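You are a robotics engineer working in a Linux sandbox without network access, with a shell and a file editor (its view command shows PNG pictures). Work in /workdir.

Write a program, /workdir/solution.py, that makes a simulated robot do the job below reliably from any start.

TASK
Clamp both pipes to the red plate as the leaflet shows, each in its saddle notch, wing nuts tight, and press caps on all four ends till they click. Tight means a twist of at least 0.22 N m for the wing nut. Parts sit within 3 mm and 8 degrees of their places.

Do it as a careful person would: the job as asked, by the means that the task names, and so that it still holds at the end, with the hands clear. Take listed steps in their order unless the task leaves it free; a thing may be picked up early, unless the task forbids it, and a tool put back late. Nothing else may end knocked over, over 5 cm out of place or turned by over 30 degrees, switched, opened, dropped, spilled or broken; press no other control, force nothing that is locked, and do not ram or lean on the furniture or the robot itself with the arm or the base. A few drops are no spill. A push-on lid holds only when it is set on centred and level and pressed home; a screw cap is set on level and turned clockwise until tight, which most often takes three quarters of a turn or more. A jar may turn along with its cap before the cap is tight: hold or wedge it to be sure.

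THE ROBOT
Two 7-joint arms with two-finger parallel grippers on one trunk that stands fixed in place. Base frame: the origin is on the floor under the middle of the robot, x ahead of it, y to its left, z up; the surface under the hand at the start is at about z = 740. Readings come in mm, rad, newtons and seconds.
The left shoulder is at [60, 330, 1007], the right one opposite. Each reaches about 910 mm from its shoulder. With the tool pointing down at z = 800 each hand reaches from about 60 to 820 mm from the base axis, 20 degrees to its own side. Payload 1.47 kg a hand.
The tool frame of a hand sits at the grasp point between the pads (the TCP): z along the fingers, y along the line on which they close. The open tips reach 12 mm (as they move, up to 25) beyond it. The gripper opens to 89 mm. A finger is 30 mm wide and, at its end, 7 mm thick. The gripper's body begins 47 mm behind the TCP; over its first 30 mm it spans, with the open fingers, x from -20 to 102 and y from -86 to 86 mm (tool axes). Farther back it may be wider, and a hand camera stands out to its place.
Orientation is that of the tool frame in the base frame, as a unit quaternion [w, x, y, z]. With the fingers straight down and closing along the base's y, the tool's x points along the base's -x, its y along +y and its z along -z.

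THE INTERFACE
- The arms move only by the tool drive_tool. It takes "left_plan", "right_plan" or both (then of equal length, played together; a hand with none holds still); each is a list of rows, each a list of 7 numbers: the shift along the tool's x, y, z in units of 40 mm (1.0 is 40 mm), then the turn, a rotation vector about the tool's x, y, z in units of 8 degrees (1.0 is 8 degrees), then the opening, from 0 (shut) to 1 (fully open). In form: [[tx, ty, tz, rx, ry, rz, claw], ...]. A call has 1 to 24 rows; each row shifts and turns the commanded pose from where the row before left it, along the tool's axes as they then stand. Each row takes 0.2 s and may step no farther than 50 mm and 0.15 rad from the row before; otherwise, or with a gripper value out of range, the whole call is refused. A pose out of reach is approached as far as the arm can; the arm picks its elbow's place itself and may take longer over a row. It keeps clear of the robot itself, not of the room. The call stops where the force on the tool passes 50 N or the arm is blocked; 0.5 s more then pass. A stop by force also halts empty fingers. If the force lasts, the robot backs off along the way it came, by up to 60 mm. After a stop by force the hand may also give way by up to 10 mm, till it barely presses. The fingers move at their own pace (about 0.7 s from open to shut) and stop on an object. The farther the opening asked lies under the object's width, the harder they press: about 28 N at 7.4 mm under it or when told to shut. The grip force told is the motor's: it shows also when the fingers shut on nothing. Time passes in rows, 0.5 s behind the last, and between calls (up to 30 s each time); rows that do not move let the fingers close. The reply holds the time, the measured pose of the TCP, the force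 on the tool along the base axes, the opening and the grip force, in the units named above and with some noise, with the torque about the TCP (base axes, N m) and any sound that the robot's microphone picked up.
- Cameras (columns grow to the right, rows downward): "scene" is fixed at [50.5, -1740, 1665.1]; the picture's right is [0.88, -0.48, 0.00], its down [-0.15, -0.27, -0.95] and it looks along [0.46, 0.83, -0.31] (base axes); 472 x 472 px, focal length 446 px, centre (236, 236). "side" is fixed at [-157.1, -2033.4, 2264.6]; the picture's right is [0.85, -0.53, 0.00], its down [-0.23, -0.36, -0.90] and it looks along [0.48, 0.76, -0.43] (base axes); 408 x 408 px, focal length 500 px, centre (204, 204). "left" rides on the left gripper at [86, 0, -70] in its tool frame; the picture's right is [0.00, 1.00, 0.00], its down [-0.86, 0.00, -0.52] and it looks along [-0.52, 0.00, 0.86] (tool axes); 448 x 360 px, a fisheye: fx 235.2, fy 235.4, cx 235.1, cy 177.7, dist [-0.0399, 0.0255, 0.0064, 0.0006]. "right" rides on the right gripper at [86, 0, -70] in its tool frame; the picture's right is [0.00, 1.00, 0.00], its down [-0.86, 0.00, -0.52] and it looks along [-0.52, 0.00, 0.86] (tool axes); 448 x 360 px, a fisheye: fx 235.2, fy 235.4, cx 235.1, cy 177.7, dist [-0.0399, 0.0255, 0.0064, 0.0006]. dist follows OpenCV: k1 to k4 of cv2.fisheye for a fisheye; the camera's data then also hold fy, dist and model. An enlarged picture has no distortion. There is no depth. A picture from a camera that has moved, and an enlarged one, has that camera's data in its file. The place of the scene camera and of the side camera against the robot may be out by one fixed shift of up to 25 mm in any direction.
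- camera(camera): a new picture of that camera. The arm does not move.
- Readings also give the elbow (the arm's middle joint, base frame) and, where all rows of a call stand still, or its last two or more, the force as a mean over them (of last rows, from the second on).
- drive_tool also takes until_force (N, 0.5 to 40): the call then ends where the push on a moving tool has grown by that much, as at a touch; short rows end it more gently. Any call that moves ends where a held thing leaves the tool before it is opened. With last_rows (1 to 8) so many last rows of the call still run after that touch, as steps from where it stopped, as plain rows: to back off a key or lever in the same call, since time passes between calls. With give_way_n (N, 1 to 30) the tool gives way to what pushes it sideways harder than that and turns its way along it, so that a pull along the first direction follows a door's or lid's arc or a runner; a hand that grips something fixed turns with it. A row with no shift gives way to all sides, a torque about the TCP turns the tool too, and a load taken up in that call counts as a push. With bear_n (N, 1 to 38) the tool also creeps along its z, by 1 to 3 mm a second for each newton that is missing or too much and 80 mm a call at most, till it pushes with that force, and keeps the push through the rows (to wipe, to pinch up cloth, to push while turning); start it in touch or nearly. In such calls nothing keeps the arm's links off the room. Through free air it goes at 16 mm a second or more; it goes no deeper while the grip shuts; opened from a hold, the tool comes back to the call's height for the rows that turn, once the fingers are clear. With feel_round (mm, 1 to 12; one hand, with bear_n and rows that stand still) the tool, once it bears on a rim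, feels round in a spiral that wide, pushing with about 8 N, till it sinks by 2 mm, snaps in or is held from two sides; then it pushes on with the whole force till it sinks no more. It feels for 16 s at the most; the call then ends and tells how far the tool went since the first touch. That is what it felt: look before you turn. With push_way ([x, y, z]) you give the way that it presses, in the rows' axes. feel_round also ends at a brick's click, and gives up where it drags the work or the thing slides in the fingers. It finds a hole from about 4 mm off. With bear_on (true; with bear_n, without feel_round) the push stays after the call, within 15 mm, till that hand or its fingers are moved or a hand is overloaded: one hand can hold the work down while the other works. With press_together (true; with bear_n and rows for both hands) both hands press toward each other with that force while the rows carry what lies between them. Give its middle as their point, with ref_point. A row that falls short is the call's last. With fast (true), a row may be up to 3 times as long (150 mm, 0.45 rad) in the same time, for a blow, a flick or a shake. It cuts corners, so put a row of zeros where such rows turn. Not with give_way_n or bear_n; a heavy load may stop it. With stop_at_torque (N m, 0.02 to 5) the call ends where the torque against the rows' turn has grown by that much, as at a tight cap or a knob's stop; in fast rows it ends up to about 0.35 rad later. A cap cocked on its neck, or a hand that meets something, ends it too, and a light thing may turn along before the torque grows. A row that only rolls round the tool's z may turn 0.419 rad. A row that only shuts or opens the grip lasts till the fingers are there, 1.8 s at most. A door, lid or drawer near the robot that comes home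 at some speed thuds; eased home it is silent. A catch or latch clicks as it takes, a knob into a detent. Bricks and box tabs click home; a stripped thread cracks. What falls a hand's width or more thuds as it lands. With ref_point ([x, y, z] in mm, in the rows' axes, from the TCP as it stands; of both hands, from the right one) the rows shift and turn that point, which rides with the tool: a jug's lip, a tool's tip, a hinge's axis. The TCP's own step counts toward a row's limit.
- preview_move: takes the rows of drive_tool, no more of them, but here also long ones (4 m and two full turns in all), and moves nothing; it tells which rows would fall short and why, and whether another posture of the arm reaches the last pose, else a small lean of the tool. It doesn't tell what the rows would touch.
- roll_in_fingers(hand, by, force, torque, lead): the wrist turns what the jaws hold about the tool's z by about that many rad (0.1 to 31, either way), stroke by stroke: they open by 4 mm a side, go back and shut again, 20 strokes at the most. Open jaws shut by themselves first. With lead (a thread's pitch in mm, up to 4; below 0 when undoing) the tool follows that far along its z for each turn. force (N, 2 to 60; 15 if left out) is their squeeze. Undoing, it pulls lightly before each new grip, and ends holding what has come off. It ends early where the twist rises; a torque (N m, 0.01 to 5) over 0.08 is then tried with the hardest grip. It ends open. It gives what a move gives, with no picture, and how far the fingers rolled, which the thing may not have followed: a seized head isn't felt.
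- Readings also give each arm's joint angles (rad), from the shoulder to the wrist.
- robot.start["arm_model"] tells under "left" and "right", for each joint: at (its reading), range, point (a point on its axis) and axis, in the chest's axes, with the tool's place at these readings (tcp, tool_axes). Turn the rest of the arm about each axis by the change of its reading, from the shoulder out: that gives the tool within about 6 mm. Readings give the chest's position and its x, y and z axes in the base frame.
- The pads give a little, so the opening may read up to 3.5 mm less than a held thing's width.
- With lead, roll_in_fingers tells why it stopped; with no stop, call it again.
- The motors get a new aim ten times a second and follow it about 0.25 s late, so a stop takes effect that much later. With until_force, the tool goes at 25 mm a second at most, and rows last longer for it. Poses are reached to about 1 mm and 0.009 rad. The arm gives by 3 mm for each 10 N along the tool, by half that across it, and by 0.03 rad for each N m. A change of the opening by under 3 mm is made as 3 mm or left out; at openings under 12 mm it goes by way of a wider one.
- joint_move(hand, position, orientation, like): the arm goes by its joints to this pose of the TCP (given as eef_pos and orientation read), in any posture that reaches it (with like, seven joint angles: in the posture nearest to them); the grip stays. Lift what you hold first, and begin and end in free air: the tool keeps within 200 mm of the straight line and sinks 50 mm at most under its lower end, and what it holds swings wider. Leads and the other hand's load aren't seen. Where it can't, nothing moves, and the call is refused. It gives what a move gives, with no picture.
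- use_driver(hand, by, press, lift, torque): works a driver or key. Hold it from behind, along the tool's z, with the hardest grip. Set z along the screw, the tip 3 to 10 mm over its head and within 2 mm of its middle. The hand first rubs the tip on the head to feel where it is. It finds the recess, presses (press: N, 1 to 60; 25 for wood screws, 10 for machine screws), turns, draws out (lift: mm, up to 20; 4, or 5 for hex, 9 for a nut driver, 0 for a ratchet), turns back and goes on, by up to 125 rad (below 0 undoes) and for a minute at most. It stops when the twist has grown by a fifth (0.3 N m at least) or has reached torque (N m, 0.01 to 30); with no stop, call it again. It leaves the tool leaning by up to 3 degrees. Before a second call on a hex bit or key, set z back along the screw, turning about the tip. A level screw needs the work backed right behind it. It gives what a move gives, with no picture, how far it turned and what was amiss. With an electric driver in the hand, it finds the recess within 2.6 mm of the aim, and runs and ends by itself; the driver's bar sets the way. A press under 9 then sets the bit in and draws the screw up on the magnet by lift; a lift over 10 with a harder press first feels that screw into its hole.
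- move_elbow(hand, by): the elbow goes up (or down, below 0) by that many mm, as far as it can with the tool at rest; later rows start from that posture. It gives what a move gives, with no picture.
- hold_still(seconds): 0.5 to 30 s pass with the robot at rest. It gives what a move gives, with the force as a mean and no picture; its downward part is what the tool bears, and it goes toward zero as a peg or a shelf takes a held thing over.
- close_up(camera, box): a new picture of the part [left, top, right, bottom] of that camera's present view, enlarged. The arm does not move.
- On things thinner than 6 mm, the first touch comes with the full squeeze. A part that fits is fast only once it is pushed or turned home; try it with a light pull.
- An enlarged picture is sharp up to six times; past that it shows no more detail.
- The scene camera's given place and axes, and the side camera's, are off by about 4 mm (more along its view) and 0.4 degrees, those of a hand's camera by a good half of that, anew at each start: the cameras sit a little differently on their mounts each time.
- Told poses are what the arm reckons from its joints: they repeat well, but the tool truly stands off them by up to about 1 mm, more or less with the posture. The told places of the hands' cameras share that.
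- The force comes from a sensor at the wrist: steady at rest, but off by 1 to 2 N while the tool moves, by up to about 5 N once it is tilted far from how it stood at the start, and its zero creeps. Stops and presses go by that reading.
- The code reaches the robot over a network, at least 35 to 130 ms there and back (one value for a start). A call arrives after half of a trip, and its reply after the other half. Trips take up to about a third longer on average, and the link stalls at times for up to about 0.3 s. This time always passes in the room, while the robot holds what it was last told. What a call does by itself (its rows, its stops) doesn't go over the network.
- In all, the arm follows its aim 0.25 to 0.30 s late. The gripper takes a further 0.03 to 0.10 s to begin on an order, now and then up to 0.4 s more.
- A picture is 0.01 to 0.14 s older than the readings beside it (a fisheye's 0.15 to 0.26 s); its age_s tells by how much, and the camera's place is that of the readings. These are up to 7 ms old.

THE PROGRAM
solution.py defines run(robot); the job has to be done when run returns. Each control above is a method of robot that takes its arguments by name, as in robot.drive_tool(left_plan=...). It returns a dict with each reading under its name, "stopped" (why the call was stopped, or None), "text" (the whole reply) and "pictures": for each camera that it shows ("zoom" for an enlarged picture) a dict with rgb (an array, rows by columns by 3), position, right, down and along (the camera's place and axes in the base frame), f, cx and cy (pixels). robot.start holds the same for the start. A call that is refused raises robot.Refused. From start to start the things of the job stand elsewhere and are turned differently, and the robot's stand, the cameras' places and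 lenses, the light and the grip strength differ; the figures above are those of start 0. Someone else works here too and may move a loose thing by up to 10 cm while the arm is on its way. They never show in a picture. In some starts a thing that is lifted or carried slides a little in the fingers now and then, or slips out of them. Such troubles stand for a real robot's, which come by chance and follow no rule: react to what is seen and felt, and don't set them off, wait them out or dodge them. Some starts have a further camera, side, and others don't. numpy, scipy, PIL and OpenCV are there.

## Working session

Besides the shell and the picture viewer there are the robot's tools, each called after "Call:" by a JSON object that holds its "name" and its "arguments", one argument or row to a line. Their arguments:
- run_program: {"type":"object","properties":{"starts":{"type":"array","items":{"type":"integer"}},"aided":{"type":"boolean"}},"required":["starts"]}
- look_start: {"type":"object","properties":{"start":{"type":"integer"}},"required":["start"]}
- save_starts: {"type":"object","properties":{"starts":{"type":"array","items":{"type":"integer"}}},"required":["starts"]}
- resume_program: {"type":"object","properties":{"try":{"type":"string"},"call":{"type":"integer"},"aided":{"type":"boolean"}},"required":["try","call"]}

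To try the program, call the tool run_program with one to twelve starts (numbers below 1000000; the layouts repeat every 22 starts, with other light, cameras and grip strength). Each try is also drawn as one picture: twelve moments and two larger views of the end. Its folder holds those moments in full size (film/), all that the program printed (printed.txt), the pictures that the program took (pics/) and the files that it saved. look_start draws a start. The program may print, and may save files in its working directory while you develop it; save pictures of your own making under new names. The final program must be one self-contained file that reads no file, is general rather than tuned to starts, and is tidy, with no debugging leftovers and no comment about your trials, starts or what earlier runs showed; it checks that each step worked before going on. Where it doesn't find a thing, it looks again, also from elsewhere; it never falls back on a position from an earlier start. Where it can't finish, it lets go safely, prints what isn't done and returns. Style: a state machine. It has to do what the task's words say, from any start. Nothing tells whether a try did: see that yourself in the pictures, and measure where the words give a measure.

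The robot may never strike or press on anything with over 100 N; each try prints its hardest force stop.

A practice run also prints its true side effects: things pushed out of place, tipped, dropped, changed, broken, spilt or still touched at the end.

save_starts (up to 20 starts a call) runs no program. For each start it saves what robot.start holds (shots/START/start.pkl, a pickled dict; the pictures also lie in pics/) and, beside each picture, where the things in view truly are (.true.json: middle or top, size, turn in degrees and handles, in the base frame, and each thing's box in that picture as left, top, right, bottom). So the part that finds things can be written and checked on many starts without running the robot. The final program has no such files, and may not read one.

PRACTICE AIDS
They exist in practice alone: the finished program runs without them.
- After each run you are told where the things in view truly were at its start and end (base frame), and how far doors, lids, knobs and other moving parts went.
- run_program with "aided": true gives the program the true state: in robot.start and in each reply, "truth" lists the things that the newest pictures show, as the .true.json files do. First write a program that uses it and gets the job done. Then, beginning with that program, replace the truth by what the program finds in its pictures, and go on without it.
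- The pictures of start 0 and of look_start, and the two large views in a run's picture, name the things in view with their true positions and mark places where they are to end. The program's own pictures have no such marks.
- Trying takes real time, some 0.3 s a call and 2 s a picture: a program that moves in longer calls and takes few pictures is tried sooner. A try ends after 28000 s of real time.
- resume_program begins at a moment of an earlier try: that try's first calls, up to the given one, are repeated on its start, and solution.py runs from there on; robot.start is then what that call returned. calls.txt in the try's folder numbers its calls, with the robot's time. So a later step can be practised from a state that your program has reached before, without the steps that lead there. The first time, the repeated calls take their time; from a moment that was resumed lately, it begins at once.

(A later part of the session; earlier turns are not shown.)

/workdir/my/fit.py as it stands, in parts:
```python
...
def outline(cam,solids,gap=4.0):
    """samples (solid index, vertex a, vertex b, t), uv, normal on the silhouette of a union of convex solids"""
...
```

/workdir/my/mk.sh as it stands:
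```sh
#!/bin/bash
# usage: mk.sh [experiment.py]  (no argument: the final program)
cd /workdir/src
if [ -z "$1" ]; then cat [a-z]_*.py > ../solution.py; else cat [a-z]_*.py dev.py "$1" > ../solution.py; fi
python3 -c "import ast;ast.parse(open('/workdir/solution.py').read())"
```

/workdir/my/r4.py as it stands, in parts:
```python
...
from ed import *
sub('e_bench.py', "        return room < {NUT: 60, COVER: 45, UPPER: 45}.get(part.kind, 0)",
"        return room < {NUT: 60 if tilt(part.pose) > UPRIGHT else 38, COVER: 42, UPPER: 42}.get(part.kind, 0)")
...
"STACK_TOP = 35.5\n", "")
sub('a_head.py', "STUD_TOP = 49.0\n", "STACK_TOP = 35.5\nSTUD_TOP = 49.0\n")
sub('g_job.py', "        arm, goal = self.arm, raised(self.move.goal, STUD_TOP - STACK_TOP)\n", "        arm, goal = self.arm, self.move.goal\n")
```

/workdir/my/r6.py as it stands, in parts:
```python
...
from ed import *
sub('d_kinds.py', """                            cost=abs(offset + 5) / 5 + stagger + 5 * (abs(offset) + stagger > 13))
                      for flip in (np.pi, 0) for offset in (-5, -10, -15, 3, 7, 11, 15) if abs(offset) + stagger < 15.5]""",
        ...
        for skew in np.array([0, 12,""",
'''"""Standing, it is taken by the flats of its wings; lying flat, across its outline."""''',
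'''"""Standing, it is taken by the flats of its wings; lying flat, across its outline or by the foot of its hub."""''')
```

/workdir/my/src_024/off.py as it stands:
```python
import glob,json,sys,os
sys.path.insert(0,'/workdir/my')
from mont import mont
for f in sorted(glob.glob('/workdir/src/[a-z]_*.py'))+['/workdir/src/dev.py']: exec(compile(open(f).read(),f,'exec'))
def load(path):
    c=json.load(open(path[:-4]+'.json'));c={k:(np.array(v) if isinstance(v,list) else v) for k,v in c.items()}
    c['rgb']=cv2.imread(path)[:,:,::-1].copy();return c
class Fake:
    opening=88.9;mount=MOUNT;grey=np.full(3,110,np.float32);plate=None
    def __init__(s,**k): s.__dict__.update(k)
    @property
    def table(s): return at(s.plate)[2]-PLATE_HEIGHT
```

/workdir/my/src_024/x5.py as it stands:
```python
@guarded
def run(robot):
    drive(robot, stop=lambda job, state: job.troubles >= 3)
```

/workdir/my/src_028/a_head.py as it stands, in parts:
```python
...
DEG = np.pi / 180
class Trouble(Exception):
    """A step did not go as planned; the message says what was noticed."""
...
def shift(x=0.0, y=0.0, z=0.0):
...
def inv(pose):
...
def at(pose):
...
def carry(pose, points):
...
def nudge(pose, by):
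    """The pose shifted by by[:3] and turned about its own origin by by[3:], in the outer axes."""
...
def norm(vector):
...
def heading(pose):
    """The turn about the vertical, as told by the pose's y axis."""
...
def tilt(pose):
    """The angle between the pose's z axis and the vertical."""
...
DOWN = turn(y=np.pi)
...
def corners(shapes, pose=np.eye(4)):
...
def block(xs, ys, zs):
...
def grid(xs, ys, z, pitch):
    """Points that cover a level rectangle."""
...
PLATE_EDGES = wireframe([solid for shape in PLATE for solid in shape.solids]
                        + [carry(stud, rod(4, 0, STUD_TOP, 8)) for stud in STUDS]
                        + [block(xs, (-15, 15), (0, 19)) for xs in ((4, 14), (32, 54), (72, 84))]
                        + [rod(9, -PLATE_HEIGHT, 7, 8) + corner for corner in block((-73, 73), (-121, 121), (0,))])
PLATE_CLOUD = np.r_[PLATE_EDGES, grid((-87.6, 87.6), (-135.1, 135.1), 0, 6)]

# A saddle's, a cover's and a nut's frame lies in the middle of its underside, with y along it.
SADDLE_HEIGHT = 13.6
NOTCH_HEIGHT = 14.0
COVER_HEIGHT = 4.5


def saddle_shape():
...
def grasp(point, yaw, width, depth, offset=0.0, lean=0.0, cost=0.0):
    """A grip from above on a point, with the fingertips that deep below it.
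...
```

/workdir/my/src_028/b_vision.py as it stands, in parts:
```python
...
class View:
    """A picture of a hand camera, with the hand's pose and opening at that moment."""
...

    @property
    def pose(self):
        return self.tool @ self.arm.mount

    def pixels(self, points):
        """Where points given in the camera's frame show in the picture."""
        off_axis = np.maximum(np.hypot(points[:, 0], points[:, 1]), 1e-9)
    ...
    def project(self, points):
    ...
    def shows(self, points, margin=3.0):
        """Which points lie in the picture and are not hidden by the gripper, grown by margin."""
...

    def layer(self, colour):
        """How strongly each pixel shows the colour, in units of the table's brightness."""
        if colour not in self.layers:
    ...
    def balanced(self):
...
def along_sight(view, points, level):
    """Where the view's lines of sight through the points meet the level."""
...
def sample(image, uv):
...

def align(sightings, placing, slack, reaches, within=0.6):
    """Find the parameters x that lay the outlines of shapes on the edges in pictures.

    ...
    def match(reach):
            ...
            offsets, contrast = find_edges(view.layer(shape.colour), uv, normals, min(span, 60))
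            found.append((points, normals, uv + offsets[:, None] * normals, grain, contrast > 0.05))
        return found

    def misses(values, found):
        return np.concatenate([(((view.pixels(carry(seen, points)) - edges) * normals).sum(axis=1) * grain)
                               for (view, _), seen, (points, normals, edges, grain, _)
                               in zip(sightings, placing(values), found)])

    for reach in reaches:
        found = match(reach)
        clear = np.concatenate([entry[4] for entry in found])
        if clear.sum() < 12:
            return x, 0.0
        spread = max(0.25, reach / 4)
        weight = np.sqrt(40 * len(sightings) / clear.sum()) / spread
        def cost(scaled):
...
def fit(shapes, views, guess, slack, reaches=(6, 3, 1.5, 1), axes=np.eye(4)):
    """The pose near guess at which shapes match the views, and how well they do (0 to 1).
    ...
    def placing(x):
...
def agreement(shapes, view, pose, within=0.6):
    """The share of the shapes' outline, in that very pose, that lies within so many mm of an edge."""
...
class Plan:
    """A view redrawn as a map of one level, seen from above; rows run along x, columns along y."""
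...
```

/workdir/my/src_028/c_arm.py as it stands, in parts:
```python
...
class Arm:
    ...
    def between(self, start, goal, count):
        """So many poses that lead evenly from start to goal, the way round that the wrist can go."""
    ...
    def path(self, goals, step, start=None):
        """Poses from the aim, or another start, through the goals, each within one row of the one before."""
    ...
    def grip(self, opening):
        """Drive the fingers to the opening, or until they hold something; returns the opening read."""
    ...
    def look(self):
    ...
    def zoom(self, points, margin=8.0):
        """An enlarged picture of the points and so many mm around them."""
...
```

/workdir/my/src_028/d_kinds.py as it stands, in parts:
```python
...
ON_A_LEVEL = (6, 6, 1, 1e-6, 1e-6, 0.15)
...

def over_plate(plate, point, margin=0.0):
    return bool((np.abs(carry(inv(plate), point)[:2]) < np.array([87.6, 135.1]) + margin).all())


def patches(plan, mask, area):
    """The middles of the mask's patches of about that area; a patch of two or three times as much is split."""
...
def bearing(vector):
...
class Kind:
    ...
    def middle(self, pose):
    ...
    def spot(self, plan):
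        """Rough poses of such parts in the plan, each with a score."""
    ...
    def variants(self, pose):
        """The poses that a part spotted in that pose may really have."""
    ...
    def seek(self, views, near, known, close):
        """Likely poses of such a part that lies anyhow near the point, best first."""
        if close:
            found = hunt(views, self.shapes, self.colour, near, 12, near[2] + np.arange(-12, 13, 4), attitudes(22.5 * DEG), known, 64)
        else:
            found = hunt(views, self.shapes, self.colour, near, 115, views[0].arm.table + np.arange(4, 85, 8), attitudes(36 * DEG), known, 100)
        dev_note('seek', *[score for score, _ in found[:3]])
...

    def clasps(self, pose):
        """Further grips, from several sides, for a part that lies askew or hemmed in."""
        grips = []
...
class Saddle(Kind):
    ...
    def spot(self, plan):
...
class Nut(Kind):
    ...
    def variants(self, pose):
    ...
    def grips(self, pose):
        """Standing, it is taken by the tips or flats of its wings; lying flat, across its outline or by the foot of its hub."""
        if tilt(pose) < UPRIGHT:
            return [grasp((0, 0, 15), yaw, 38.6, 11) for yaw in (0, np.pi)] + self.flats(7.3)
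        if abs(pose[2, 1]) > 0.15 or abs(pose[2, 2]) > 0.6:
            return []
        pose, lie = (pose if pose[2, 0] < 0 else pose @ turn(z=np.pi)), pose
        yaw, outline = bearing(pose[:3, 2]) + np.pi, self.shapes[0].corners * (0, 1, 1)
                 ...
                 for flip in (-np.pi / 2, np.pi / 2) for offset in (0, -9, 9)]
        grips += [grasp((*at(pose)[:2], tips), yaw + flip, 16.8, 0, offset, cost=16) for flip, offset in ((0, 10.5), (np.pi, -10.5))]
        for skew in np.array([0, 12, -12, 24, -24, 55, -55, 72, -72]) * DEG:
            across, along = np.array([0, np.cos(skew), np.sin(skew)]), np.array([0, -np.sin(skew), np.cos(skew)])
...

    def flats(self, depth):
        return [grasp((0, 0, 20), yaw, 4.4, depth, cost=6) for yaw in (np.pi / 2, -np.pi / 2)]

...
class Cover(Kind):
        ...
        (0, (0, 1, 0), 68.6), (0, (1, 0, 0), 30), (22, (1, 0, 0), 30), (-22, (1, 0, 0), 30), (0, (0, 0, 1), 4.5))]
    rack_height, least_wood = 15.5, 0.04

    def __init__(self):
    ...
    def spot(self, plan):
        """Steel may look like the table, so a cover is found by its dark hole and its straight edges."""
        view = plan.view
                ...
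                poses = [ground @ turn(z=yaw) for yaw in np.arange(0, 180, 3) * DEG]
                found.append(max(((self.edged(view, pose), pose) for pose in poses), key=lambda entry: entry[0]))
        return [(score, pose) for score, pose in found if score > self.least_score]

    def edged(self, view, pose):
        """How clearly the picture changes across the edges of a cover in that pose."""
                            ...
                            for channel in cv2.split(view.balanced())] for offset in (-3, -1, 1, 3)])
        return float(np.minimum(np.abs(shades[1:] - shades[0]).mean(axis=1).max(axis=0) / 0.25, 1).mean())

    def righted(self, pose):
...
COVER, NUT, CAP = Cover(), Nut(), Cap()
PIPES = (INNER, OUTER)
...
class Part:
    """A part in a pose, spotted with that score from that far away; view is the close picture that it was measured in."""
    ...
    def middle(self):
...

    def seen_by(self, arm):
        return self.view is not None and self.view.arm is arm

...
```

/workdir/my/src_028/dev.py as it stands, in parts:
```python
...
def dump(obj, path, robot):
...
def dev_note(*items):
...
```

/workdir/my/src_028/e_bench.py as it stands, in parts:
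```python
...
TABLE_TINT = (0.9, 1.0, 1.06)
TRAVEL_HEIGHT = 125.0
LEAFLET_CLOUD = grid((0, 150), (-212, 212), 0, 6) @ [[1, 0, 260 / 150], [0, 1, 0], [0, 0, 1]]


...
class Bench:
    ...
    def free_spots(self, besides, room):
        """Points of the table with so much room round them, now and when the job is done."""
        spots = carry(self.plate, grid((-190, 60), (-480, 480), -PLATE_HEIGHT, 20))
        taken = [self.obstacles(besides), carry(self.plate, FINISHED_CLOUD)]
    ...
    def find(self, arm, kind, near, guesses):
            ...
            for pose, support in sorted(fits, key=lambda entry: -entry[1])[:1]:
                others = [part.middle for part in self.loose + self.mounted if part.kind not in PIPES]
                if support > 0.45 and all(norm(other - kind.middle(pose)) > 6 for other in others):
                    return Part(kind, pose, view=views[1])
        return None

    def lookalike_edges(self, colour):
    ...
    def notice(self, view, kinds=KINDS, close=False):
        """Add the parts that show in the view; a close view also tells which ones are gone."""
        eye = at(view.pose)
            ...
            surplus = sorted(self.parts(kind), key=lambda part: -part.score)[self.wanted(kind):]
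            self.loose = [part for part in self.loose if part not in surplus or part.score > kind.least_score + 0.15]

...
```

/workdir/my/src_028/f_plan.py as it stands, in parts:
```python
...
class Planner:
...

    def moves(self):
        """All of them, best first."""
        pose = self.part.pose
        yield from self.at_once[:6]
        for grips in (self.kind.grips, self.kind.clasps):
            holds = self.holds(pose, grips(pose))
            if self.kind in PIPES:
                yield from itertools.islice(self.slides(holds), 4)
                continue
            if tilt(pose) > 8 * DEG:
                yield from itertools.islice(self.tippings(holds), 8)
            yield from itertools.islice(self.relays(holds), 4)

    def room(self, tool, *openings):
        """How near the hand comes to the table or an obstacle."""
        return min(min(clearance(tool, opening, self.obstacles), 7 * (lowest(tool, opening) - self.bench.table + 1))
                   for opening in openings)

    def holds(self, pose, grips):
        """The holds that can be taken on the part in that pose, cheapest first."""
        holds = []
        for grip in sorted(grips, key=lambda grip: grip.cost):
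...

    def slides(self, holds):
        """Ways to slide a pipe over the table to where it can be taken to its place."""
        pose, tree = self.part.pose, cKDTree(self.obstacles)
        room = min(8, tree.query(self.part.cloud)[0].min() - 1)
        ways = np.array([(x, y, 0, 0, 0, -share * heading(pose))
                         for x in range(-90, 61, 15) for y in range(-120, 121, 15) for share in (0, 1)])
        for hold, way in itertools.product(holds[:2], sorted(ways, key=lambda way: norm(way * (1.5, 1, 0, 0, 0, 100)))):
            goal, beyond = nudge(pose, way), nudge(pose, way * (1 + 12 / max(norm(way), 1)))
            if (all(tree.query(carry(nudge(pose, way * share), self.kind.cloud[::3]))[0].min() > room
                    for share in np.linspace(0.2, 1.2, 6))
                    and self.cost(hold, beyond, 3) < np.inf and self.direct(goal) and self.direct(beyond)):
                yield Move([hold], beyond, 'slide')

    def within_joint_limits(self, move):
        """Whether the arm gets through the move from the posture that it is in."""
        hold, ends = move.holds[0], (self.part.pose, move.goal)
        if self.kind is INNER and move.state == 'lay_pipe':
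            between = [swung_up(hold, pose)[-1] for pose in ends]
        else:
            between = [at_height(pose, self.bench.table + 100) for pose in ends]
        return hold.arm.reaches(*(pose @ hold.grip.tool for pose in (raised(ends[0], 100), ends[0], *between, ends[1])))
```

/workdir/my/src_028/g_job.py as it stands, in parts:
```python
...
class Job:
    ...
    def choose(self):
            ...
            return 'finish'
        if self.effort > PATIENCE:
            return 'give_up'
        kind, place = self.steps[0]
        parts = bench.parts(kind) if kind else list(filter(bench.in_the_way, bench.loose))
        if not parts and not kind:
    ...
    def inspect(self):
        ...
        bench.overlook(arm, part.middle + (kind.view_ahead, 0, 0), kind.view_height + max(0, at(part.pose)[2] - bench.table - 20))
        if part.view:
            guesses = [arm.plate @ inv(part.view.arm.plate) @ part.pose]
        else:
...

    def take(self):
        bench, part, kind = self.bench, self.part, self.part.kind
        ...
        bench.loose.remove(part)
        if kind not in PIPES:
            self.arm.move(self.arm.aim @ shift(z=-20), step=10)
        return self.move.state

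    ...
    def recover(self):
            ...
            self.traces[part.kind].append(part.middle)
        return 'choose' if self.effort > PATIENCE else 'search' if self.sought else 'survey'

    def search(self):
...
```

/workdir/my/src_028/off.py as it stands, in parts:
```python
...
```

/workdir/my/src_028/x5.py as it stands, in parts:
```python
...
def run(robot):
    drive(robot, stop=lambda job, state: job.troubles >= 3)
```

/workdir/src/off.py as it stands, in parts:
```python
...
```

View /workdir/my/a.png

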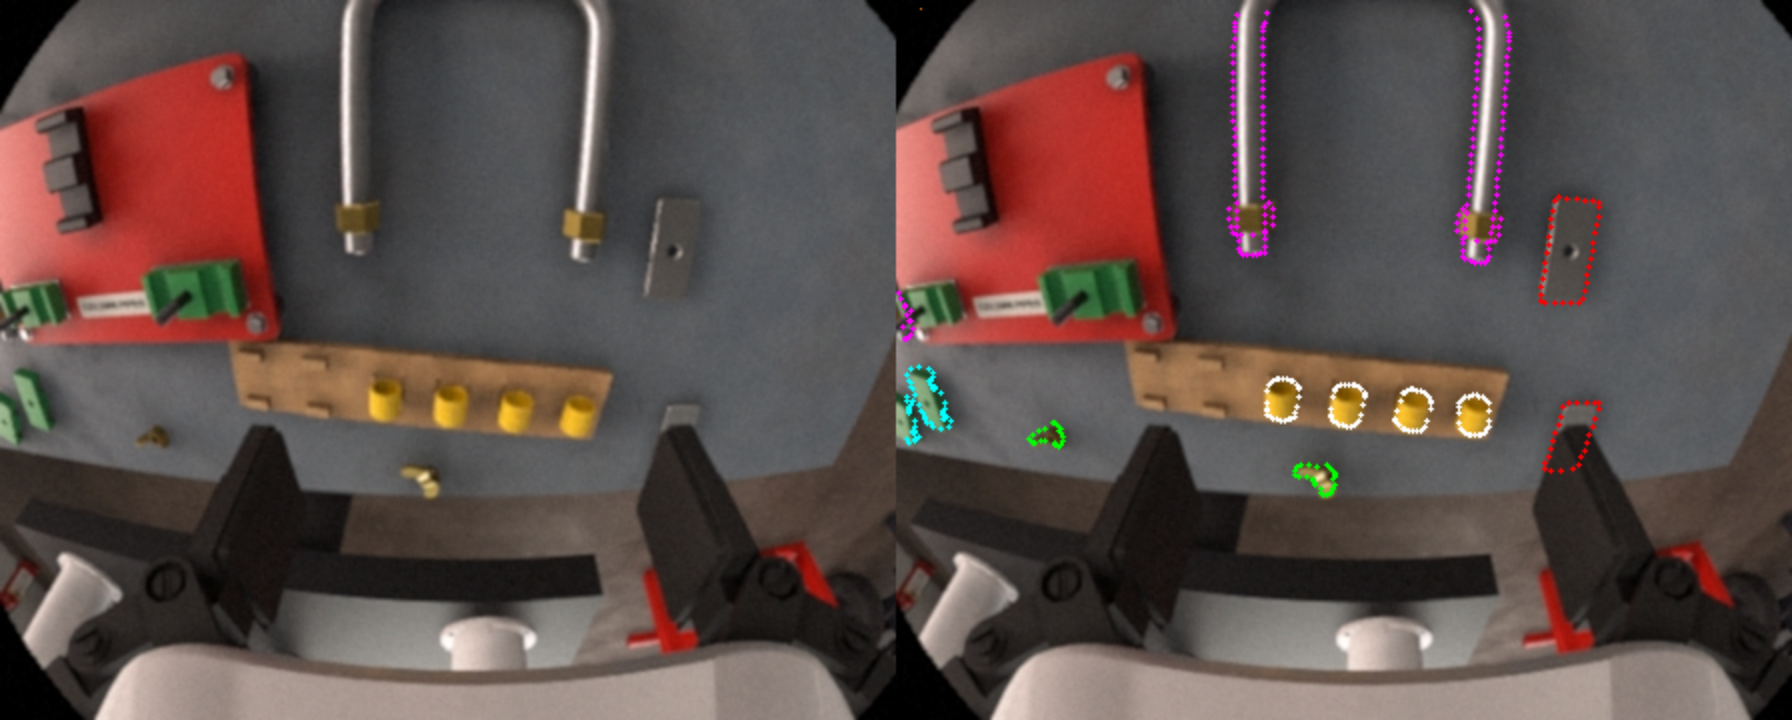

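```bash
cd /workdir/src; cat > t9.py <<'EOF'
exec(open('off.py').read())
import pickle
runs=sys.argv[2:]
rows=[]
COVER.least_score=0.25
for r in runs:
    js=sorted(glob.glob(f'/workdir/runs/{r}/job*.pkl'))
    if not js: continue
    job,st=restore(js[0],None); b=job.bench
    for arm in b.arms: arm.reply={arm.name+'_width':88.9}
    for f in sorted(glob.glob(f'/workdir/runs/{r}/pics/*_left.png')+glob.glob(f'/workdir/runs/{r}/pics/*_right.png')):
        n=int(os.path.basename(f).split('_')[0])
        if n<60: continue
        arm=b.left if 'left' in f else b.right
        v=View(load(f),arm)
        eye=at(v.pose); reach=1.3*(eye[2]-b.table)
        plan=Plan(v,b.table+10,np.maximum(eye[:2]-reach,(230,-720)),eye[:2]+(reach/3,reach),1.5)
        for s,p in COVER.spot(plan):
            hidden=not v.shows(carry(p,COVER.telling),8).all()
            if off_sight(v,COVER.middle(p),b.lookalikes(COVER))<14: continue
            points = [(x, y, COVER_HEIGHT) for x in (-15, 15) for y in np.linspace(-30, 30, 11)]
            points += [(x, y, COVER_HEIGHT) for y in (-34.3, 34.3) for x in np.linspace(-11, 11, 4)]
            outward = np.array(points) * (np.abs(points) >= (15, 34, np.inf)) / (15, 34.3, 1)
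            shades = np.array([[sample(ch, v.project(carry(p, points + outward * o))) for ch in cv2.split(v.balanced())] for o in (-3, -1, 1, 3)])
            c=np.abs(shades[1:] - shades[0]).mean(axis=1).max(axis=0)
            P=np.array([(x,y,COVER_HEIGHT) for x in (-10,-5,0,5,10) for y in np.arange(-28,29,4) if np.hypot(x,y)>9])
            L=np.log(sample(v.layer('light'),v.project(carry(p,P)))+0.02)
            A=np.c_[P[:,:2],np.ones(len(P))]; res=L-A@np.linalg.lstsq(A,L,rcond=None)[0]
            u,w=v.project([COVER.middle(p)])[0]; h=int(55*235/norm(eye-at(p)))
            im=cv2.getRectSubPix(np.ascontiguousarray(v.rgb[:,:,::-1]),(2*h,2*h),(float(u),float(w)))
            rows.append(dict(run=r,n=n,s=s,hidden=hidden,c=c,res=res,L=L.mean(),im=cv2.resize(im,(96,96)),p=at(p)-at(b.plate),d=norm(eye-at(p))))
pickle.dump(rows,open(sys.argv[1],'wb')); print(len(rows))
EOF
(python3 t9.py /tmp/c1.pkl 028_start{0,1,2,3,4} 024_start5 025_start{0,1,2} &  python3 t9.py /tmp/c2.pkl 028_start{6,7,19} 027_start{0,1,3,4,6,7} 025_start{3,4,6,7}; wait)
cat > /tmp/v.py <<'EOF'
import pickle,numpy as np,cv2
rows=pickle.load(open('/tmp/c1.pkl','rb'))+pickle.load(open('/tmp/c2.pkl','rb'))
for r in rows:
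    r['u']=np.std(r['res']); r['s2']=np.minimum(r['c']/0.12,1).mean()
rows=[r for r in rows if not r['hidden']]
rows.sort(key=lambda r:r['u'])
print(len(rows))
sel=rows[::max(1,len(rows)//190)][:200]
ims=[]
for r in sel:
    im=r['im'].copy(); cv2.putText(im,f"{r['s']:.2f} {r['s2']:.2f}",(1,11),0,0.4,(0,255,255),1);cv2.putText(im,f"{r['u']:.3f}",(1,92),0,0.4,(0,255,0),1); ims.append(im)
while len(ims)%20: ims.append(np.zeros_like(ims[0]))
cv2.imwrite('/workdir/my/a.png',np.vstack([np.hstack(ims[i:i+20]) for i in range(0,len(ims),20)]))
EOF
python3 /tmp/v.py
```

```text
279
378
366
```

View /workdir/my/a.png

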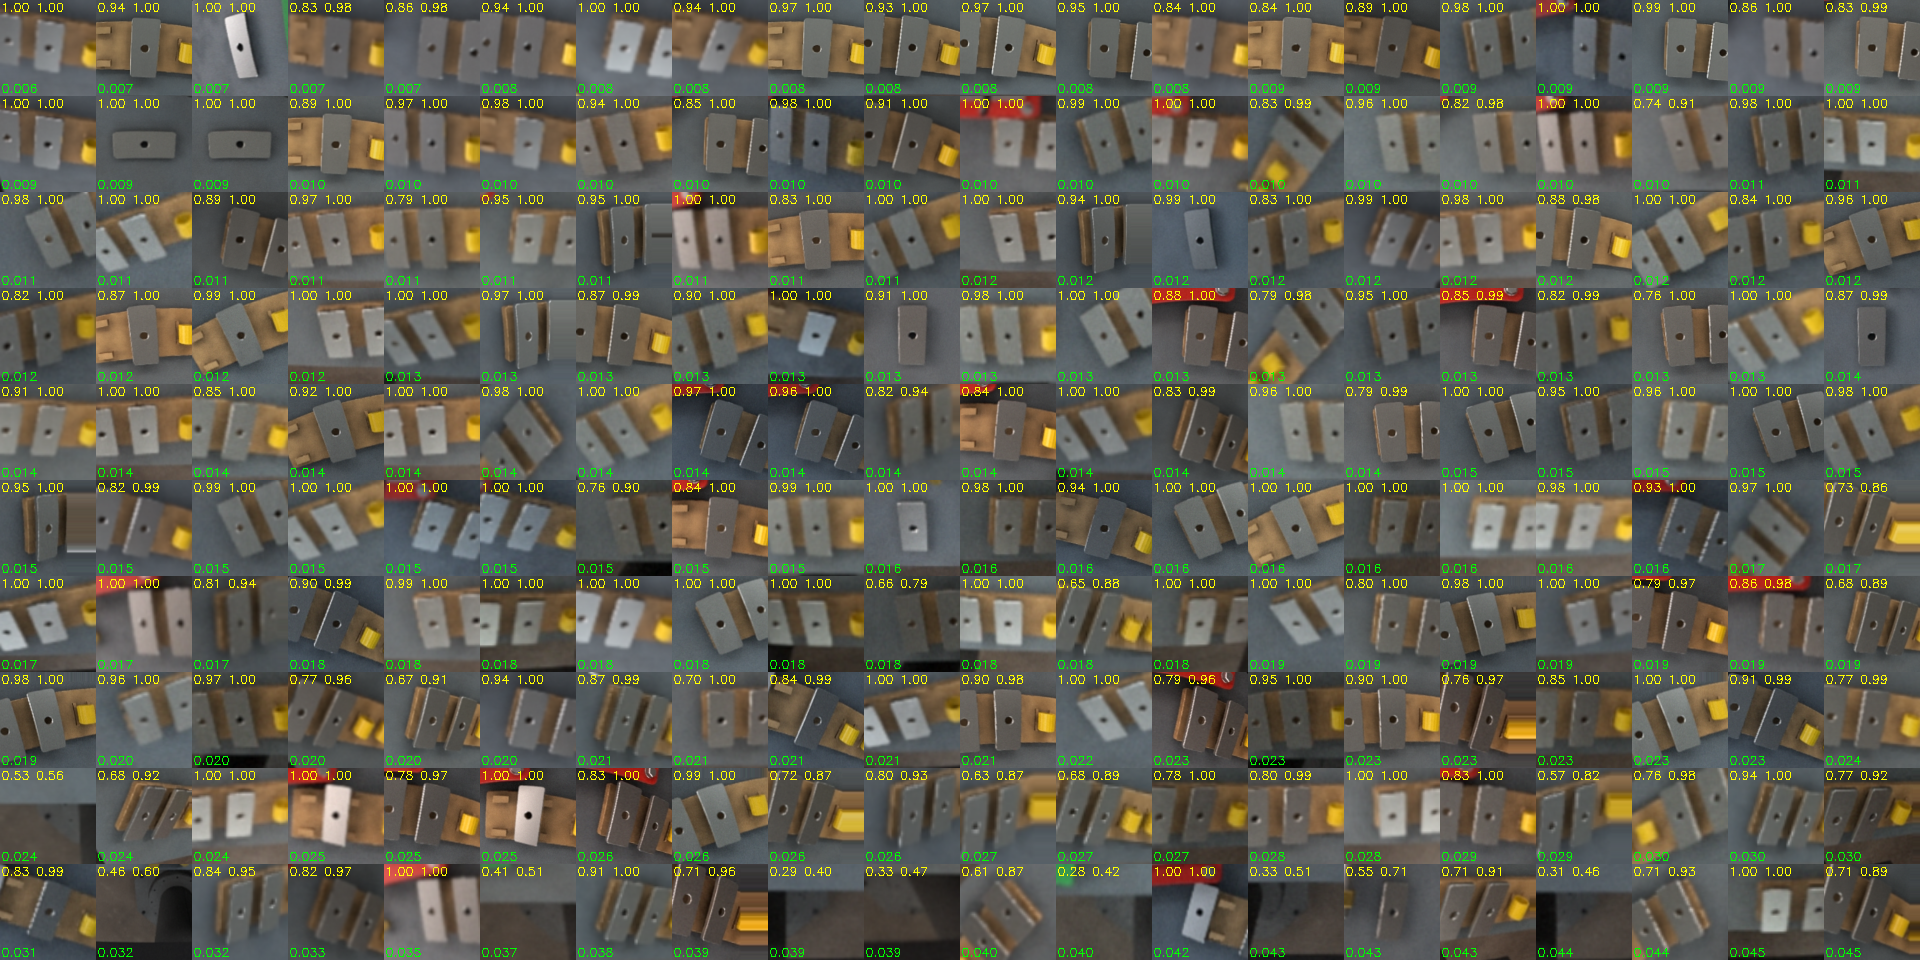

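```bash
cd /workdir; sed -i 's/^sel=.*/sel=rows[200:400]/' /tmp/v.py; python3 /tmp/v.py
```

```text
366
```

View /workdir/my/a.png

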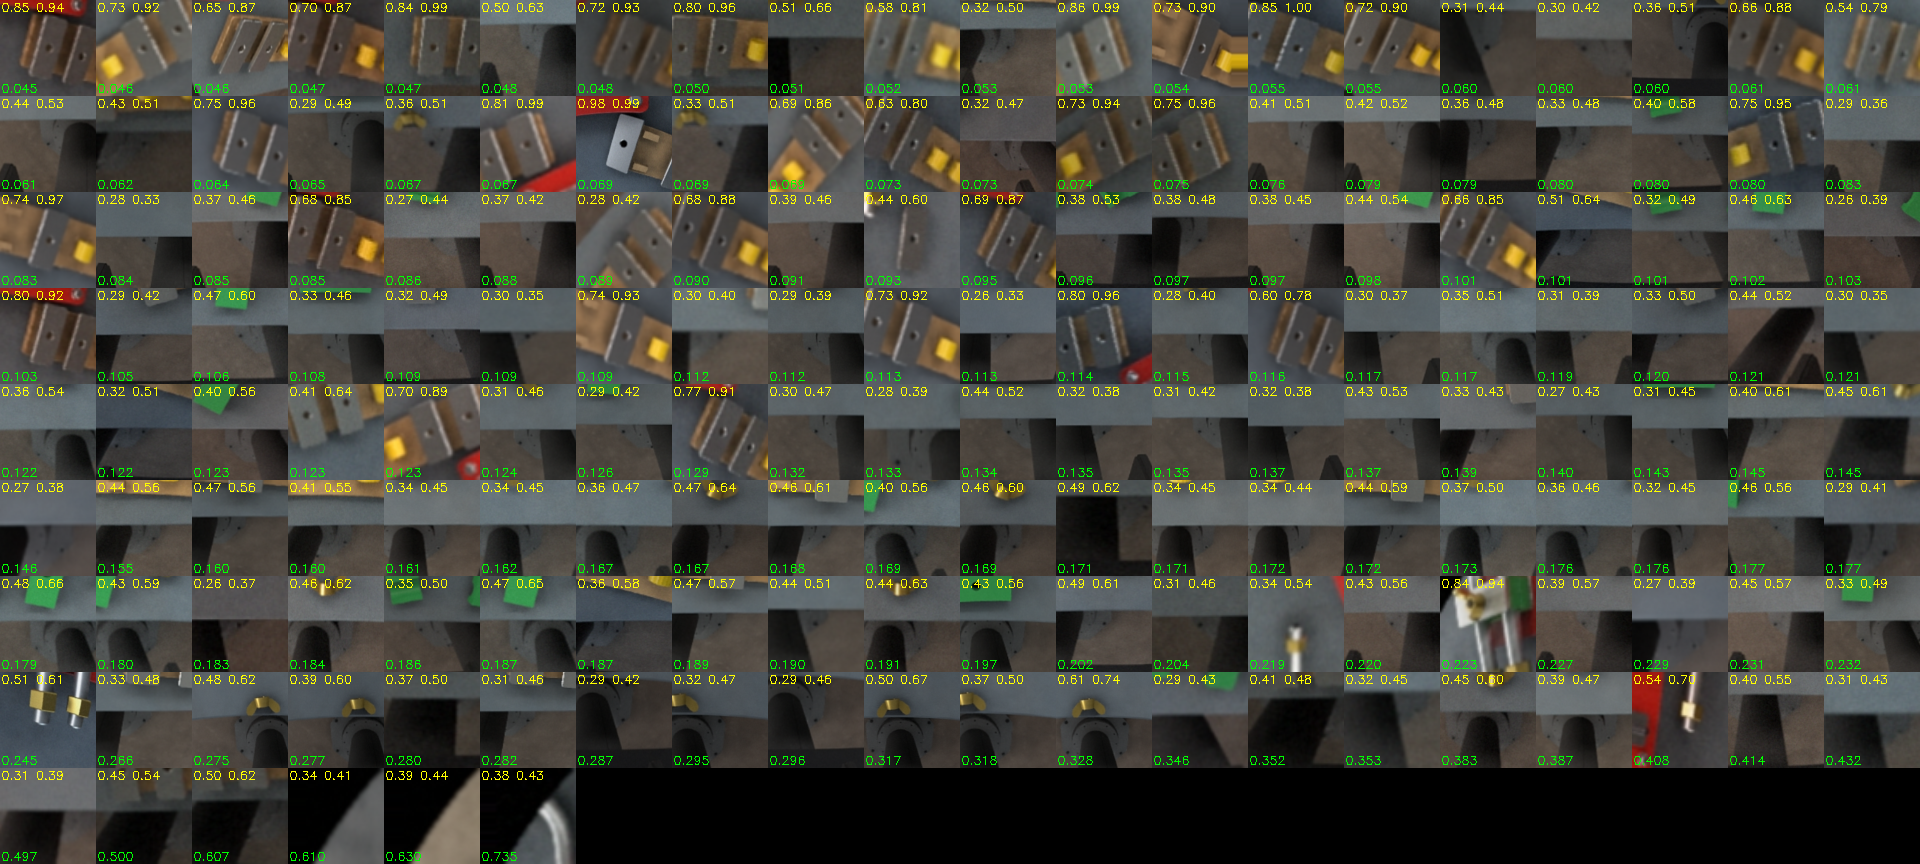

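```bash
cd /workdir/src; cat > /tmp/p.py <<'EOF'
import sys; sys.path.insert(0,'/workdir/my'); from ed import *
sub('d_kinds.py','''def over_plate(plate, point, margin=0.0):
    return bool((np.abs(carry(inv(plate), point)[:2]) < np.array([87.6, 135.1]) + margin).all())


''','')
sub('a_head.py','''PLATE_CLOUD = np.r_[PLATE_EDGES, grid((-87.6, 87.6), (-135.1, 135.1), 0, 6)]
''','''PLATE_CLOUD = np.r_[PLATE_EDGES, grid((-87.6, 87.6), (-135.1, 135.1), 0, 6)]


def over_plate(plate, points, margin=0.0):
    """Which points lie within the plate's outline, grown by margin."""
    return (np.abs(carry(inv(plate), points)[..., :2]) < np.array([87.6, 135.1]) + margin).all(axis=-1)

''')
sub('b_vision.py','''    def layer(self, colour):
''','''    def behind_plate(self, points):
        """Which points the plate hides."""
        plate = self.arm.plate
        if plate is None:
            return np.zeros(len(points), bool)
        top, underside = (over_plate(plate, along_sight(self, points, at(plate)[2] - depth), 0.7) for depth in (0, 6))
        return (top | underside) & (points[:, 2] < at(plate)[2] - 7)

    def layer(self, colour):
''',
'''            found.append((points, normals, uv + offsets[:, None] * normals, grain, contrast > 0.05))
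        return found

    def misses(values, found):
        return np.concatenate([(((view.pixels(carry(seen, points)) - edges) * normals).sum(axis=1) * grain)
                               for (view, _), seen, (points, normals, edges, grain, _)
                               in zip(sightings, placing(values), found)])

    for reach in reaches:
        found = match(reach)
        clear = np.concatenate([entry[4] for entry in found])
''','''            hidden = view.behind_plate(carry(view.pose @ seen, points))
            found.append(Match(points, normals, uv + offsets[:, None] * normals, grain, (contrast > 0.05) & ~hidden, hidden))
        return found

    def misses(values, found):
        return np.concatenate([((view.pixels(carry(seen, each.points)) - each.edges) * each.normals).sum(axis=1) * each.grain
                               for (view, _), seen, each in zip(sightings, placing(values), found)])

    for reach in reaches:
        found = match(reach)
        clear = np.concatenate([each.clear for each in found])
''',
'''    clear = np.concatenate([entry[4] for entry in found])
    near = np.maximum(within, 1.2 * np.concatenate([entry[3] for entry in found]))
    return x, float(np.mean(clear & (np.abs(misses(x, found)) < near))) if len(clear) > 12 else 0.0
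''','''    whole = Match(*map(np.concatenate, zip(*found)))
    on_edge = whole.clear & (np.abs(misses(x, found)) < np.maximum(within, 1.2 * whole.grain))
    return x, float(np.average(on_edge, weights=1 - 0.75 * whole.hidden)) if len(on_edge) > 12 else 0.0
''',
'''def align(sightings, placing, slack, reaches, within=0.6):
''','''# Points of an outline with their normals, the edges found for them in a picture, and the mm to a pixel there.
Match = namedtuple('Match', 'points normals edges grain clear hidden')


def align(sightings, placing, slack, reaches, within=0.6):
''')
sub('d_kinds.py','''    rack_height, least_wood = 15.5, 0.04
''','''    least_score = 0.62
    rack_height, least_wood = 15.5, 0.04
''',
'''        """Steel may look like the table, so a cover is found by its dark hole and its straight edges."""''',
'''        """Steel may look like the table, so a cover is found by its dark hole, its straight edges and its even top."""''',
'''                found.append(max(((self.edged(view, pose), pose) for pose in poses), key=lambda entry: entry[0]))
''','''                pose = max(poses, key=lambda pose: self.edged(view, pose))
                found.append((self.edged(view, pose) - 2.5 * max(0, self.mottled(view, pose) - 0.06), pose))
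''',
'''        return float(np.minimum(np.abs(shades[1:] - shades[0]).mean(axis=1).max(axis=0) / 0.25, 1).mean())
''','''        return float(np.tanh(np.abs(shades[1:] - shades[0]).mean(axis=1).max(axis=0) / 0.11).mean())

    def mottled(self, view, pose):
        """How unevenly the top of a cover in that pose is lit."""
        points = np.array([point for point in grid((-10, 10), (-28, 28), COVER_HEIGHT, 5) if norm(point[:2]) > 9])
        light = np.log(sample(view.layer('light'), view.project(carry(pose, points))) + 0.02)
        return float(np.std(light - points @ np.linalg.lstsq(points, light, rcond=None)[0]))
''',
'''    def clasps(self, pose):
''','''    def tugs(self, pose):
        """Slight grips, good only for sliding the part over the table."""
        return []

    def clasps(self, pose):
''',
'''lying flat, across its outline or by the foot of its hub."""''','''lying flat, across its outline."""''',
'''        if abs(pose[2, 1]) > 0.15 or abs(pose[2, 2]) > 0.6:
            return []
''','''        if not self.lies_flat(pose):
            return []
''',
'''        grips += [grasp((*at(pose)[:2], tips), yaw + flip, 16.8, 0, offset, cost=16) for flip, offset in ((0, 10.5), (np.pi, -10.5))]
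''','',
'''    def flats(self, depth):
''','''    def lies_flat(self, pose):
        return abs(pose[2, 1]) < 0.15 and abs(pose[2, 2]) < 0.6

    def tugs(self, pose):
        """Lying flat, it can be nipped by its hub, just above the wings."""
        if not self.lies_flat(pose):
            return []
        tips = carry(pose, block((-2.2, 2.2), (-11, 11), (3.4,)))[:, 2].max() + 0.6
        grips = [grasp((*at(pose)[:2], tips), bearing(pose[:3, 2]) + flip, 15.4, 0, side * offset, cost=offset / 2)
                 for flip, side in ((np.pi, 1), (0, -1)) for offset in (6, 9, 11)]
        return [grip._replace(tool=inv(pose) @ grip.tool) for grip in grips]

    def flats(self, depth):
''')
between('f_plan.py','''    def moves(self):
''','''    def room(self, tool, *openings):''','''    def moves(self):
        """All of them, best first; a part under the plate's edge is slid out rather than lifted."""
        pose = self.part.pose
        slides = (move for grips in (self.kind.grips, self.kind.tugs, self.kind.clasps)
                  for move in itertools.islice(self.slides(self.holds(pose, grips(pose))), 4))
        return itertools.chain(slides, self.lifts()) if self.overhung(pose) else itertools.chain(self.lifts(), slides)

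    def lifts(self):
        pose = self.part.pose
        yield from self.at_once[:6]
        for grips in () if self.kind in PIPES else (self.kind.grips, self.kind.clasps):
            holds = self.holds(pose, grips(pose))
            if tilt(pose) > 8 * DEG:
                yield from itertools.islice(self.tippings(holds), 8)
            yield from itertools.islice(self.relays(holds), 4)

    def overhung(self, pose):
        cloud = carry(pose, self.kind.cloud)
        return (over_plate(self.bench.plate, cloud, 2) & (cloud[:, 2] < self.bench.table + 15)).any()

''')
between('f_plan.py','''    def slides(self, holds):
''','''    def within_joint_limits''','''    def slides(self, holds):
        """Ways to slide the part over the table: a pipe to where it can be taken to its place, others into the open."""
        def handy(goal):
            if self.kind in PIPES:
                return not self.overhung(goal) and self.direct(goal)
            return room(goal) > 20 and self.kind.middle(goal)[0] > at(self.bench.plate)[0] + FRONT

        def room(goal):
            return tree.query(carry(goal, self.kind.cloud[::3]))[0].min()

        pose, tree = self.part.pose, cKDTree(self.obstacles)
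        if self.kind not in PIPES and self.kind.underside(pose) > self.bench.table + 4:
            return
        least = min(8, room(pose) - 1)
        ways = np.array([(x, y, 0, 0, 0, -share * heading(pose))
                         for x in range(-90, 61, 15) for y in range(-120, 121, 15) for share in {0, self.kind in PIPES}])
        for hold, way in itertools.product(holds[:2], sorted(ways, key=lambda way: norm(way * (1.5, 1, 0, 0, 0, 100)))):
            poses = [nudge(pose, way * share) for share in np.linspace(0, 1 + 12 / max(norm(way), 1), 7)[1:]]
            if (all(room(each) > least for each in poses) and self.cost(hold, poses[-1], 3) < np.inf
                    and all(self.cost(hold, each, 0) < np.inf for each in poses)
                    and handy(nudge(pose, way)) and handy(poses[-1])):
                yield Move([hold], poses[-1], 'slide')

''')
sub('e_bench.py','''TRAVEL_HEIGHT = 125.0
''','''TRAVEL_HEIGHT = 125.0
FRONT = -190.0      # how far before the plate's middle a part may be put
''',
'''grid((-190, 60), (-480, 480)''','''grid((FRONT, 60), (-480, 480)''',
'''                others = [part.middle for part in self.loose + self.mounted if part.kind not in PIPES]
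                if support > 0.45 and all(norm(other - kind.middle(pose)) > 6 for other in others):
                    return Part(kind, pose, view=views[1])
        return None
''','''                part = Part(kind, pose, view=views[1])
                if support > 0.45 and self.believable(part, views):
                    return part
        return None

    def believable(self, part, views):
        """Whether each of the part's marks shows well in some view, and it is neither a known part nor a drawing."""
        others = [other.middle for other in self.loose + self.mounted if other.kind not in PIPES]
        return (all(norm(other - part.middle) > 6 for other in others)
                and cKDTree(self.leaflet).query(part.middle)[0] > 12
                and all(max(agreement([mark], view, part.pose, 1) for view in views) > 0.5 for mark in part.kind.marks))
''',
'''        """Add the parts that show in the view; a close view also tells which ones are gone."""''',
'''        """Add the parts that show in the view; a close view overrules earlier sightings and drops the doubtful ones."""''',
'''        if close:
            self.loose = [part for part in self.loose if norm((eye - part.middle)[:2]) > 0.6 * reach
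                          or not view.shows(carry(part.pose, part.kind.telling), 8).all()]
''','''        for part in self.loose[:] if close else ():
            if norm((eye - part.middle)[:2]) < 0.6 * reach and view.shows(carry(part.pose, part.kind.telling), 8).all():
                part.distance = np.inf
                if part.doubtful:
                    self.loose.remove(part)
''',
'''            self.loose = [part for part in self.loose if part not in surplus or part.score > kind.least_score + 0.15]''',
'''            self.loose = [part for part in self.loose if not (part in surplus and part.doubtful)]''')
sub('d_kinds.py','''    def seen_by(self, arm):
''','''    @property
    def doubtful(self):
        return self.score < self.kind.least_score + 0.15

    def seen_by(self, arm):
''')
between('g_job.py','''        if part.view:
            guesses = [arm.plate''','''    def take(self):''','''        guesses, spotted = [arm.plate @ inv((part.view.arm if part.view else arm).plate) @ part.pose], bool(part.view)
        bench.loose.remove(part)
        if not part.view:
            bench.notice(arm.look(), close=True)
            nearby = [other for other in bench.parts(kind) if norm(other.middle - part.middle) < 25]
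            if nearby:
                part = self.part = min(nearby, key=lambda other: norm(other.middle - self.part.middle))
                guesses, spotted = kind.variants(part.pose), True
                bench.loose.remove(part)
        view = arm.zoom(corners(kind.marks, part.pose))
        fits = [fit(kind.marks, [view], pose, ON_A_LEVEL) for pose in guesses]
        pose, support = max(fits, key=lambda entry: entry[1])
        dev_note('inspect', kind.name, spotted, *[entry[1] for entry in fits])
        found = Part(kind, pose, view=view) if support > 0.66 else spotted and bench.find(arm, kind, part.middle, [part.pose])
        if not found:
            raise Trouble(f'the {kind.name} is not where it was')
        bench.loose.append(found)
        return 'choose'

''')
sub('g_job.py','''        if kind not in PIPES:
            self.arm.move(self.arm.aim @ shift(z=-20), step=10)
''','''        if self.move.state not in ('lay_pipe', 'slide'):
            self.arm.move(self.arm.aim @ shift(z=-20), step=10)
''',
'''        return 'choose' if self.effort > PATIENCE else 'search' if self.sought else 'survey'
''','''        if self.effort > PATIENCE:
            return 'choose'
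        return 'search' if part or self.sought and self.troubles > 1 else 'survey'
''')
EOF
python3 /tmp/p.py && cat > t9.py <<'EOF'
exec(open('off.py').read())
for n in (79,104,146):
    job,st=restore(f'/workdir/runs/028_start19/job{n:04d}.pkl',None); b=job.bench; b.failed_grips=[]
    part=min(b.parts(NUT),key=lambda p:norm(p.middle[:2]-(455,-62))); t=time.time()
    P=Planner(b,part); print(n,P.overhung(part.pose),part.middle, at(b.plate))
    for m in itertools.islice(P.moves(),7):
        h=m.holds[0]; T=part.pose@h.grip.tool
        print('  ',m.state,h.arm.name,round(h.grip.width,1),h.slack,round(h.cost,1),'tool',at(T),'lean',round(tilt(T@DOWN)/DEG),'yaw',round(heading(T)/DEG),'goal',at(m.goal),round(time.time()-t,1))
EOF
python3 t9.py; python3 t.py 0 2 3 4 6 7 8 10 17 19
```

```text
79 True [457.68 -62.4  748.99] [556.55   1.19 766.14]
   slide right 15.4 14 3.0 tool [443.43 -61.08 776.95] lean 0 yaw 175 goal [407.41 -61.63 749.28] 1.1
   slide right 15.4 14 3.0 tool [443.43 -61.08 776.95] lean 0 yaw 175 goal [408.67 -82.   749.28] 1.2
   slide right 15.4 14 3.0 tool [443.43 -61.08 776.95] lean 0 yaw 175 goal [408.67 -41.27 749.28] 1.3
   slide right 15.4 14 3.0 tool [443.43 -61.08 776.95] lean 0 yaw 175 goal [ 410.92 -100.12  749.28] 1.4
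104 True [461.74 -64.18 747.35] [556.55   1.19 766.14]
   slide left 15.4 14 7.4 tool [443.14 -69.38 775.29] lean 0 yaw -164 goal [411.74 -66.42 747.57] 1.0
   slide left 15.4 14 7.4 tool [443.14 -69.38 775.29] lean 0 yaw -164 goal [413.   -86.79 747.57] 1.1
   slide left 15.4 14 7.4 tool [443.14 -69.38 775.29] lean 0 yaw -164 goal [413.   -46.05 747.57] 1.1
   slide left 15.4 14 7.4 tool [443.14 -69.38 775.29] lean 0 yaw -164 goal [ 415.25 -104.91  747.57] 1.2
146 True [461.78 -64.45 747.09] [556.55   1.19 766.14]
   slide left 15.4 14 7.4 tool [443.17 -69.63 775.11] lean 0 yaw -164 goal [411.77 -66.68 747.38] 1.0
   slide left 15.4 14 7.4 tool [443.17 -69.63 775.11] lean 0 yaw -164 goal [413.04 -87.05 747.38] 1.1
   slide left 15.4 14 7.4 tool [443.17 -69.63 775.11] lean 0 yaw -164 goal [413.04 -46.31 747.38] 1.1
   slide left 15.4 14 7.4 tool [443.17 -69.63 775.11] lean 0 yaw -164 goal [ 415.29 -105.16  747.38] 1.2
0 [1, 1, 2, 2, 2, 4, 2] 9s win:R20c10>sl[464, 2]t92 win:L38c3>se[413, -29]t27 win:L38c3>se[434, 204]t27 upp:L67c3>se[513, 265]t0 low:L67c3 low:L67c3 inn:R16c4 out:L16c4R16c14 upp:L67c3 upp:L67c3 cov:L68c4 cov:L68c5 win:L38c3 win:R38c3 cap:R21c7 cap:R21c5 cap:R21c6 cap:R21c4
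2 [1, 1, 2, 2, 2, 4, 2] 9s win:L38c7>se[402, -90]t27 win:L20c6>se[444, 251]t92 cov:R30c5>se[367, 262]t0 low:L67c3 low:L67c3 inn:R16c4 out:L16c3R16c5 upp:L67c3(4s) upp:R67c3 cov:L68c3 cov:R68c3 win:L4c9 win:L38c3>se[425, 70]t27 win:R38c3 cap:R21c8 cap:R21c7 cap:R21c8 cap:R21c6
3 [1, 1, 2, 2, 2, 4, 2] 8s win:L38c7>se[401, -9]t27 low:L67c3 low:L67c3 inn:R16c4 out:L16c3R16c8 upp:L67c3(4s) upp:L67c3 cov:L68c6 cov:L68c6 win:L4c9 win:L38c4>se[401, -9]t27 win:R4c9 cap:R21c6 cap:R21c7 cap:R21c6 cap:R21c6
4 [1, 1, 2, 2, 2, 4, 2] 8s win:R20c9>se[467, -12]t92 win:L38c3>se[463, -21]t27 win:L38c3>se[463, 76]t27 low:L67c3 low:L30c4>se[612, -50]t0(4s) low:R30c8 inn:R16c3 out:L16c4R16c8 upp:L67c3(4s) upp:R67c5 cov:R68c3 cov:R68c3 win:L38c3 win:R38c3 cap:R21c7 cap:R21c5 cap:R21c6 cap:R21c5
6 [1, 1, 2, 2, 2, 4, 2] 8s win:L20c6>se[436, 68]t92 low:L67c3 low:L67c3>se[417, -119]t0 low:R30c4 inn:R16c3 out:L16c4R16c5 upp:R67c3(4s) upp:R67c4 cov:R68c3 cov:R68c3 win:L38c3>se[413, -2]t27 win:R38c3 win:R38c3>se[413, -1]t27 win:R38c3 cap:R21c5 cap:R21c7 cap:R21c6 cap:R21c5
7 [1, 1, 2, 2, 2, 4, 2] 9s win:L38c4>se[414, -21]t27 cov:R30c6>se[552, -432]t0 cov:R30c4>se[437, -471]t0 low:L67c3 low:L67c3 inn:R16c3 out:L16c3R16c7 upp:L67c3(4s) upp:R67c5 cov:R68c3>se[417, 97]t0 cov:L68c3 cov:R68c3 win:L38c3 win:R38c5>se[414, -21]t27 win:R38c3 cap:R21c6 cap:R21c5 cap:R21c6 cap:R21c5
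8 [1, 1, 2, 2, 2, 4, 2] 8s win:L20c10>se[369, -13]t92 win:R38c11>se[365, -79]t27 win:L38c3>se[442, 154]t27 low:L30c4 low:L67c4 inn:R16c3 out:L16c3R16c7 upp:L30c4(4s) upp:L67c3 cov:R68c3 cov:R68c3 win:L38c3 win:R38c3 cap:R21c6 cap:R21c5 cap:R21c6 cap:R21c5
10 [1, 1, 2, 2, 2, 4, 2] 8s win:R38c8>se[417, -23]t27 upp:L67c3>se[418, 98]t0 low:L67c3 low:L67c3 inn:R16c4 out:L16c3>sl[531, 241]t1 out:L16c3R16c7 upp:L67c3(5s) upp:R67c5 cov:L68c6 cov:R68c4 win:L38c3 win:L38c3>se[414, -20]t27 win:R38c3 cap:R21c6 cap:R21c6 cap:R21c6 cap:R21c6
17 [1, 1, 2, 2, 2, 4, 2] 8s win:R36c12>sl[741, -187]t92 win:R38c8>se[426, 48]t92 win:R31c14>se[423, -83]t92(4s) upp:L30c5>se[475, 87]t0 low:L67c3 low:L67c3>se[417, 263]t0 low:R30c7 inn:R16c5 out:L16c4R16c6 upp:R67c3(5s) upp:R67c5 cov:R68c3 cov:R68c3 win:R38c5>se[414, 28]t27 win:R38c3 win:L38c3>se[414, 28]t27 win:R38c3 cap:R21c6 cap:R21c7 cap:R21c6 cap:R21c5
19 [1, 1, 2, 2, 2, 4, 2] 9s win:L15c7>sl[408, -60]t92 win:R38c5>se[394, -9]t92 win:L38c5>se[401, -9]t27 win:L38c5>se[461, 230]t27 low:L30c4 low:L67c3 inn:R16c3 out:L16c3R16c8 upp:L67c3(4s) upp:L67c3 cov:L68c3 cov:L68c4 win:L4c9 win:L38c3 cap:R21c6 cap:R21c6 cap:R21c7 cap:R21c5
```

```bash
cd /workdir/src; sed -i 's/job.troubles >= 3/job.troubles >= 4/' x5.py; bash /workdir/my/mk.sh x5.py
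```

```text
(no output)
```

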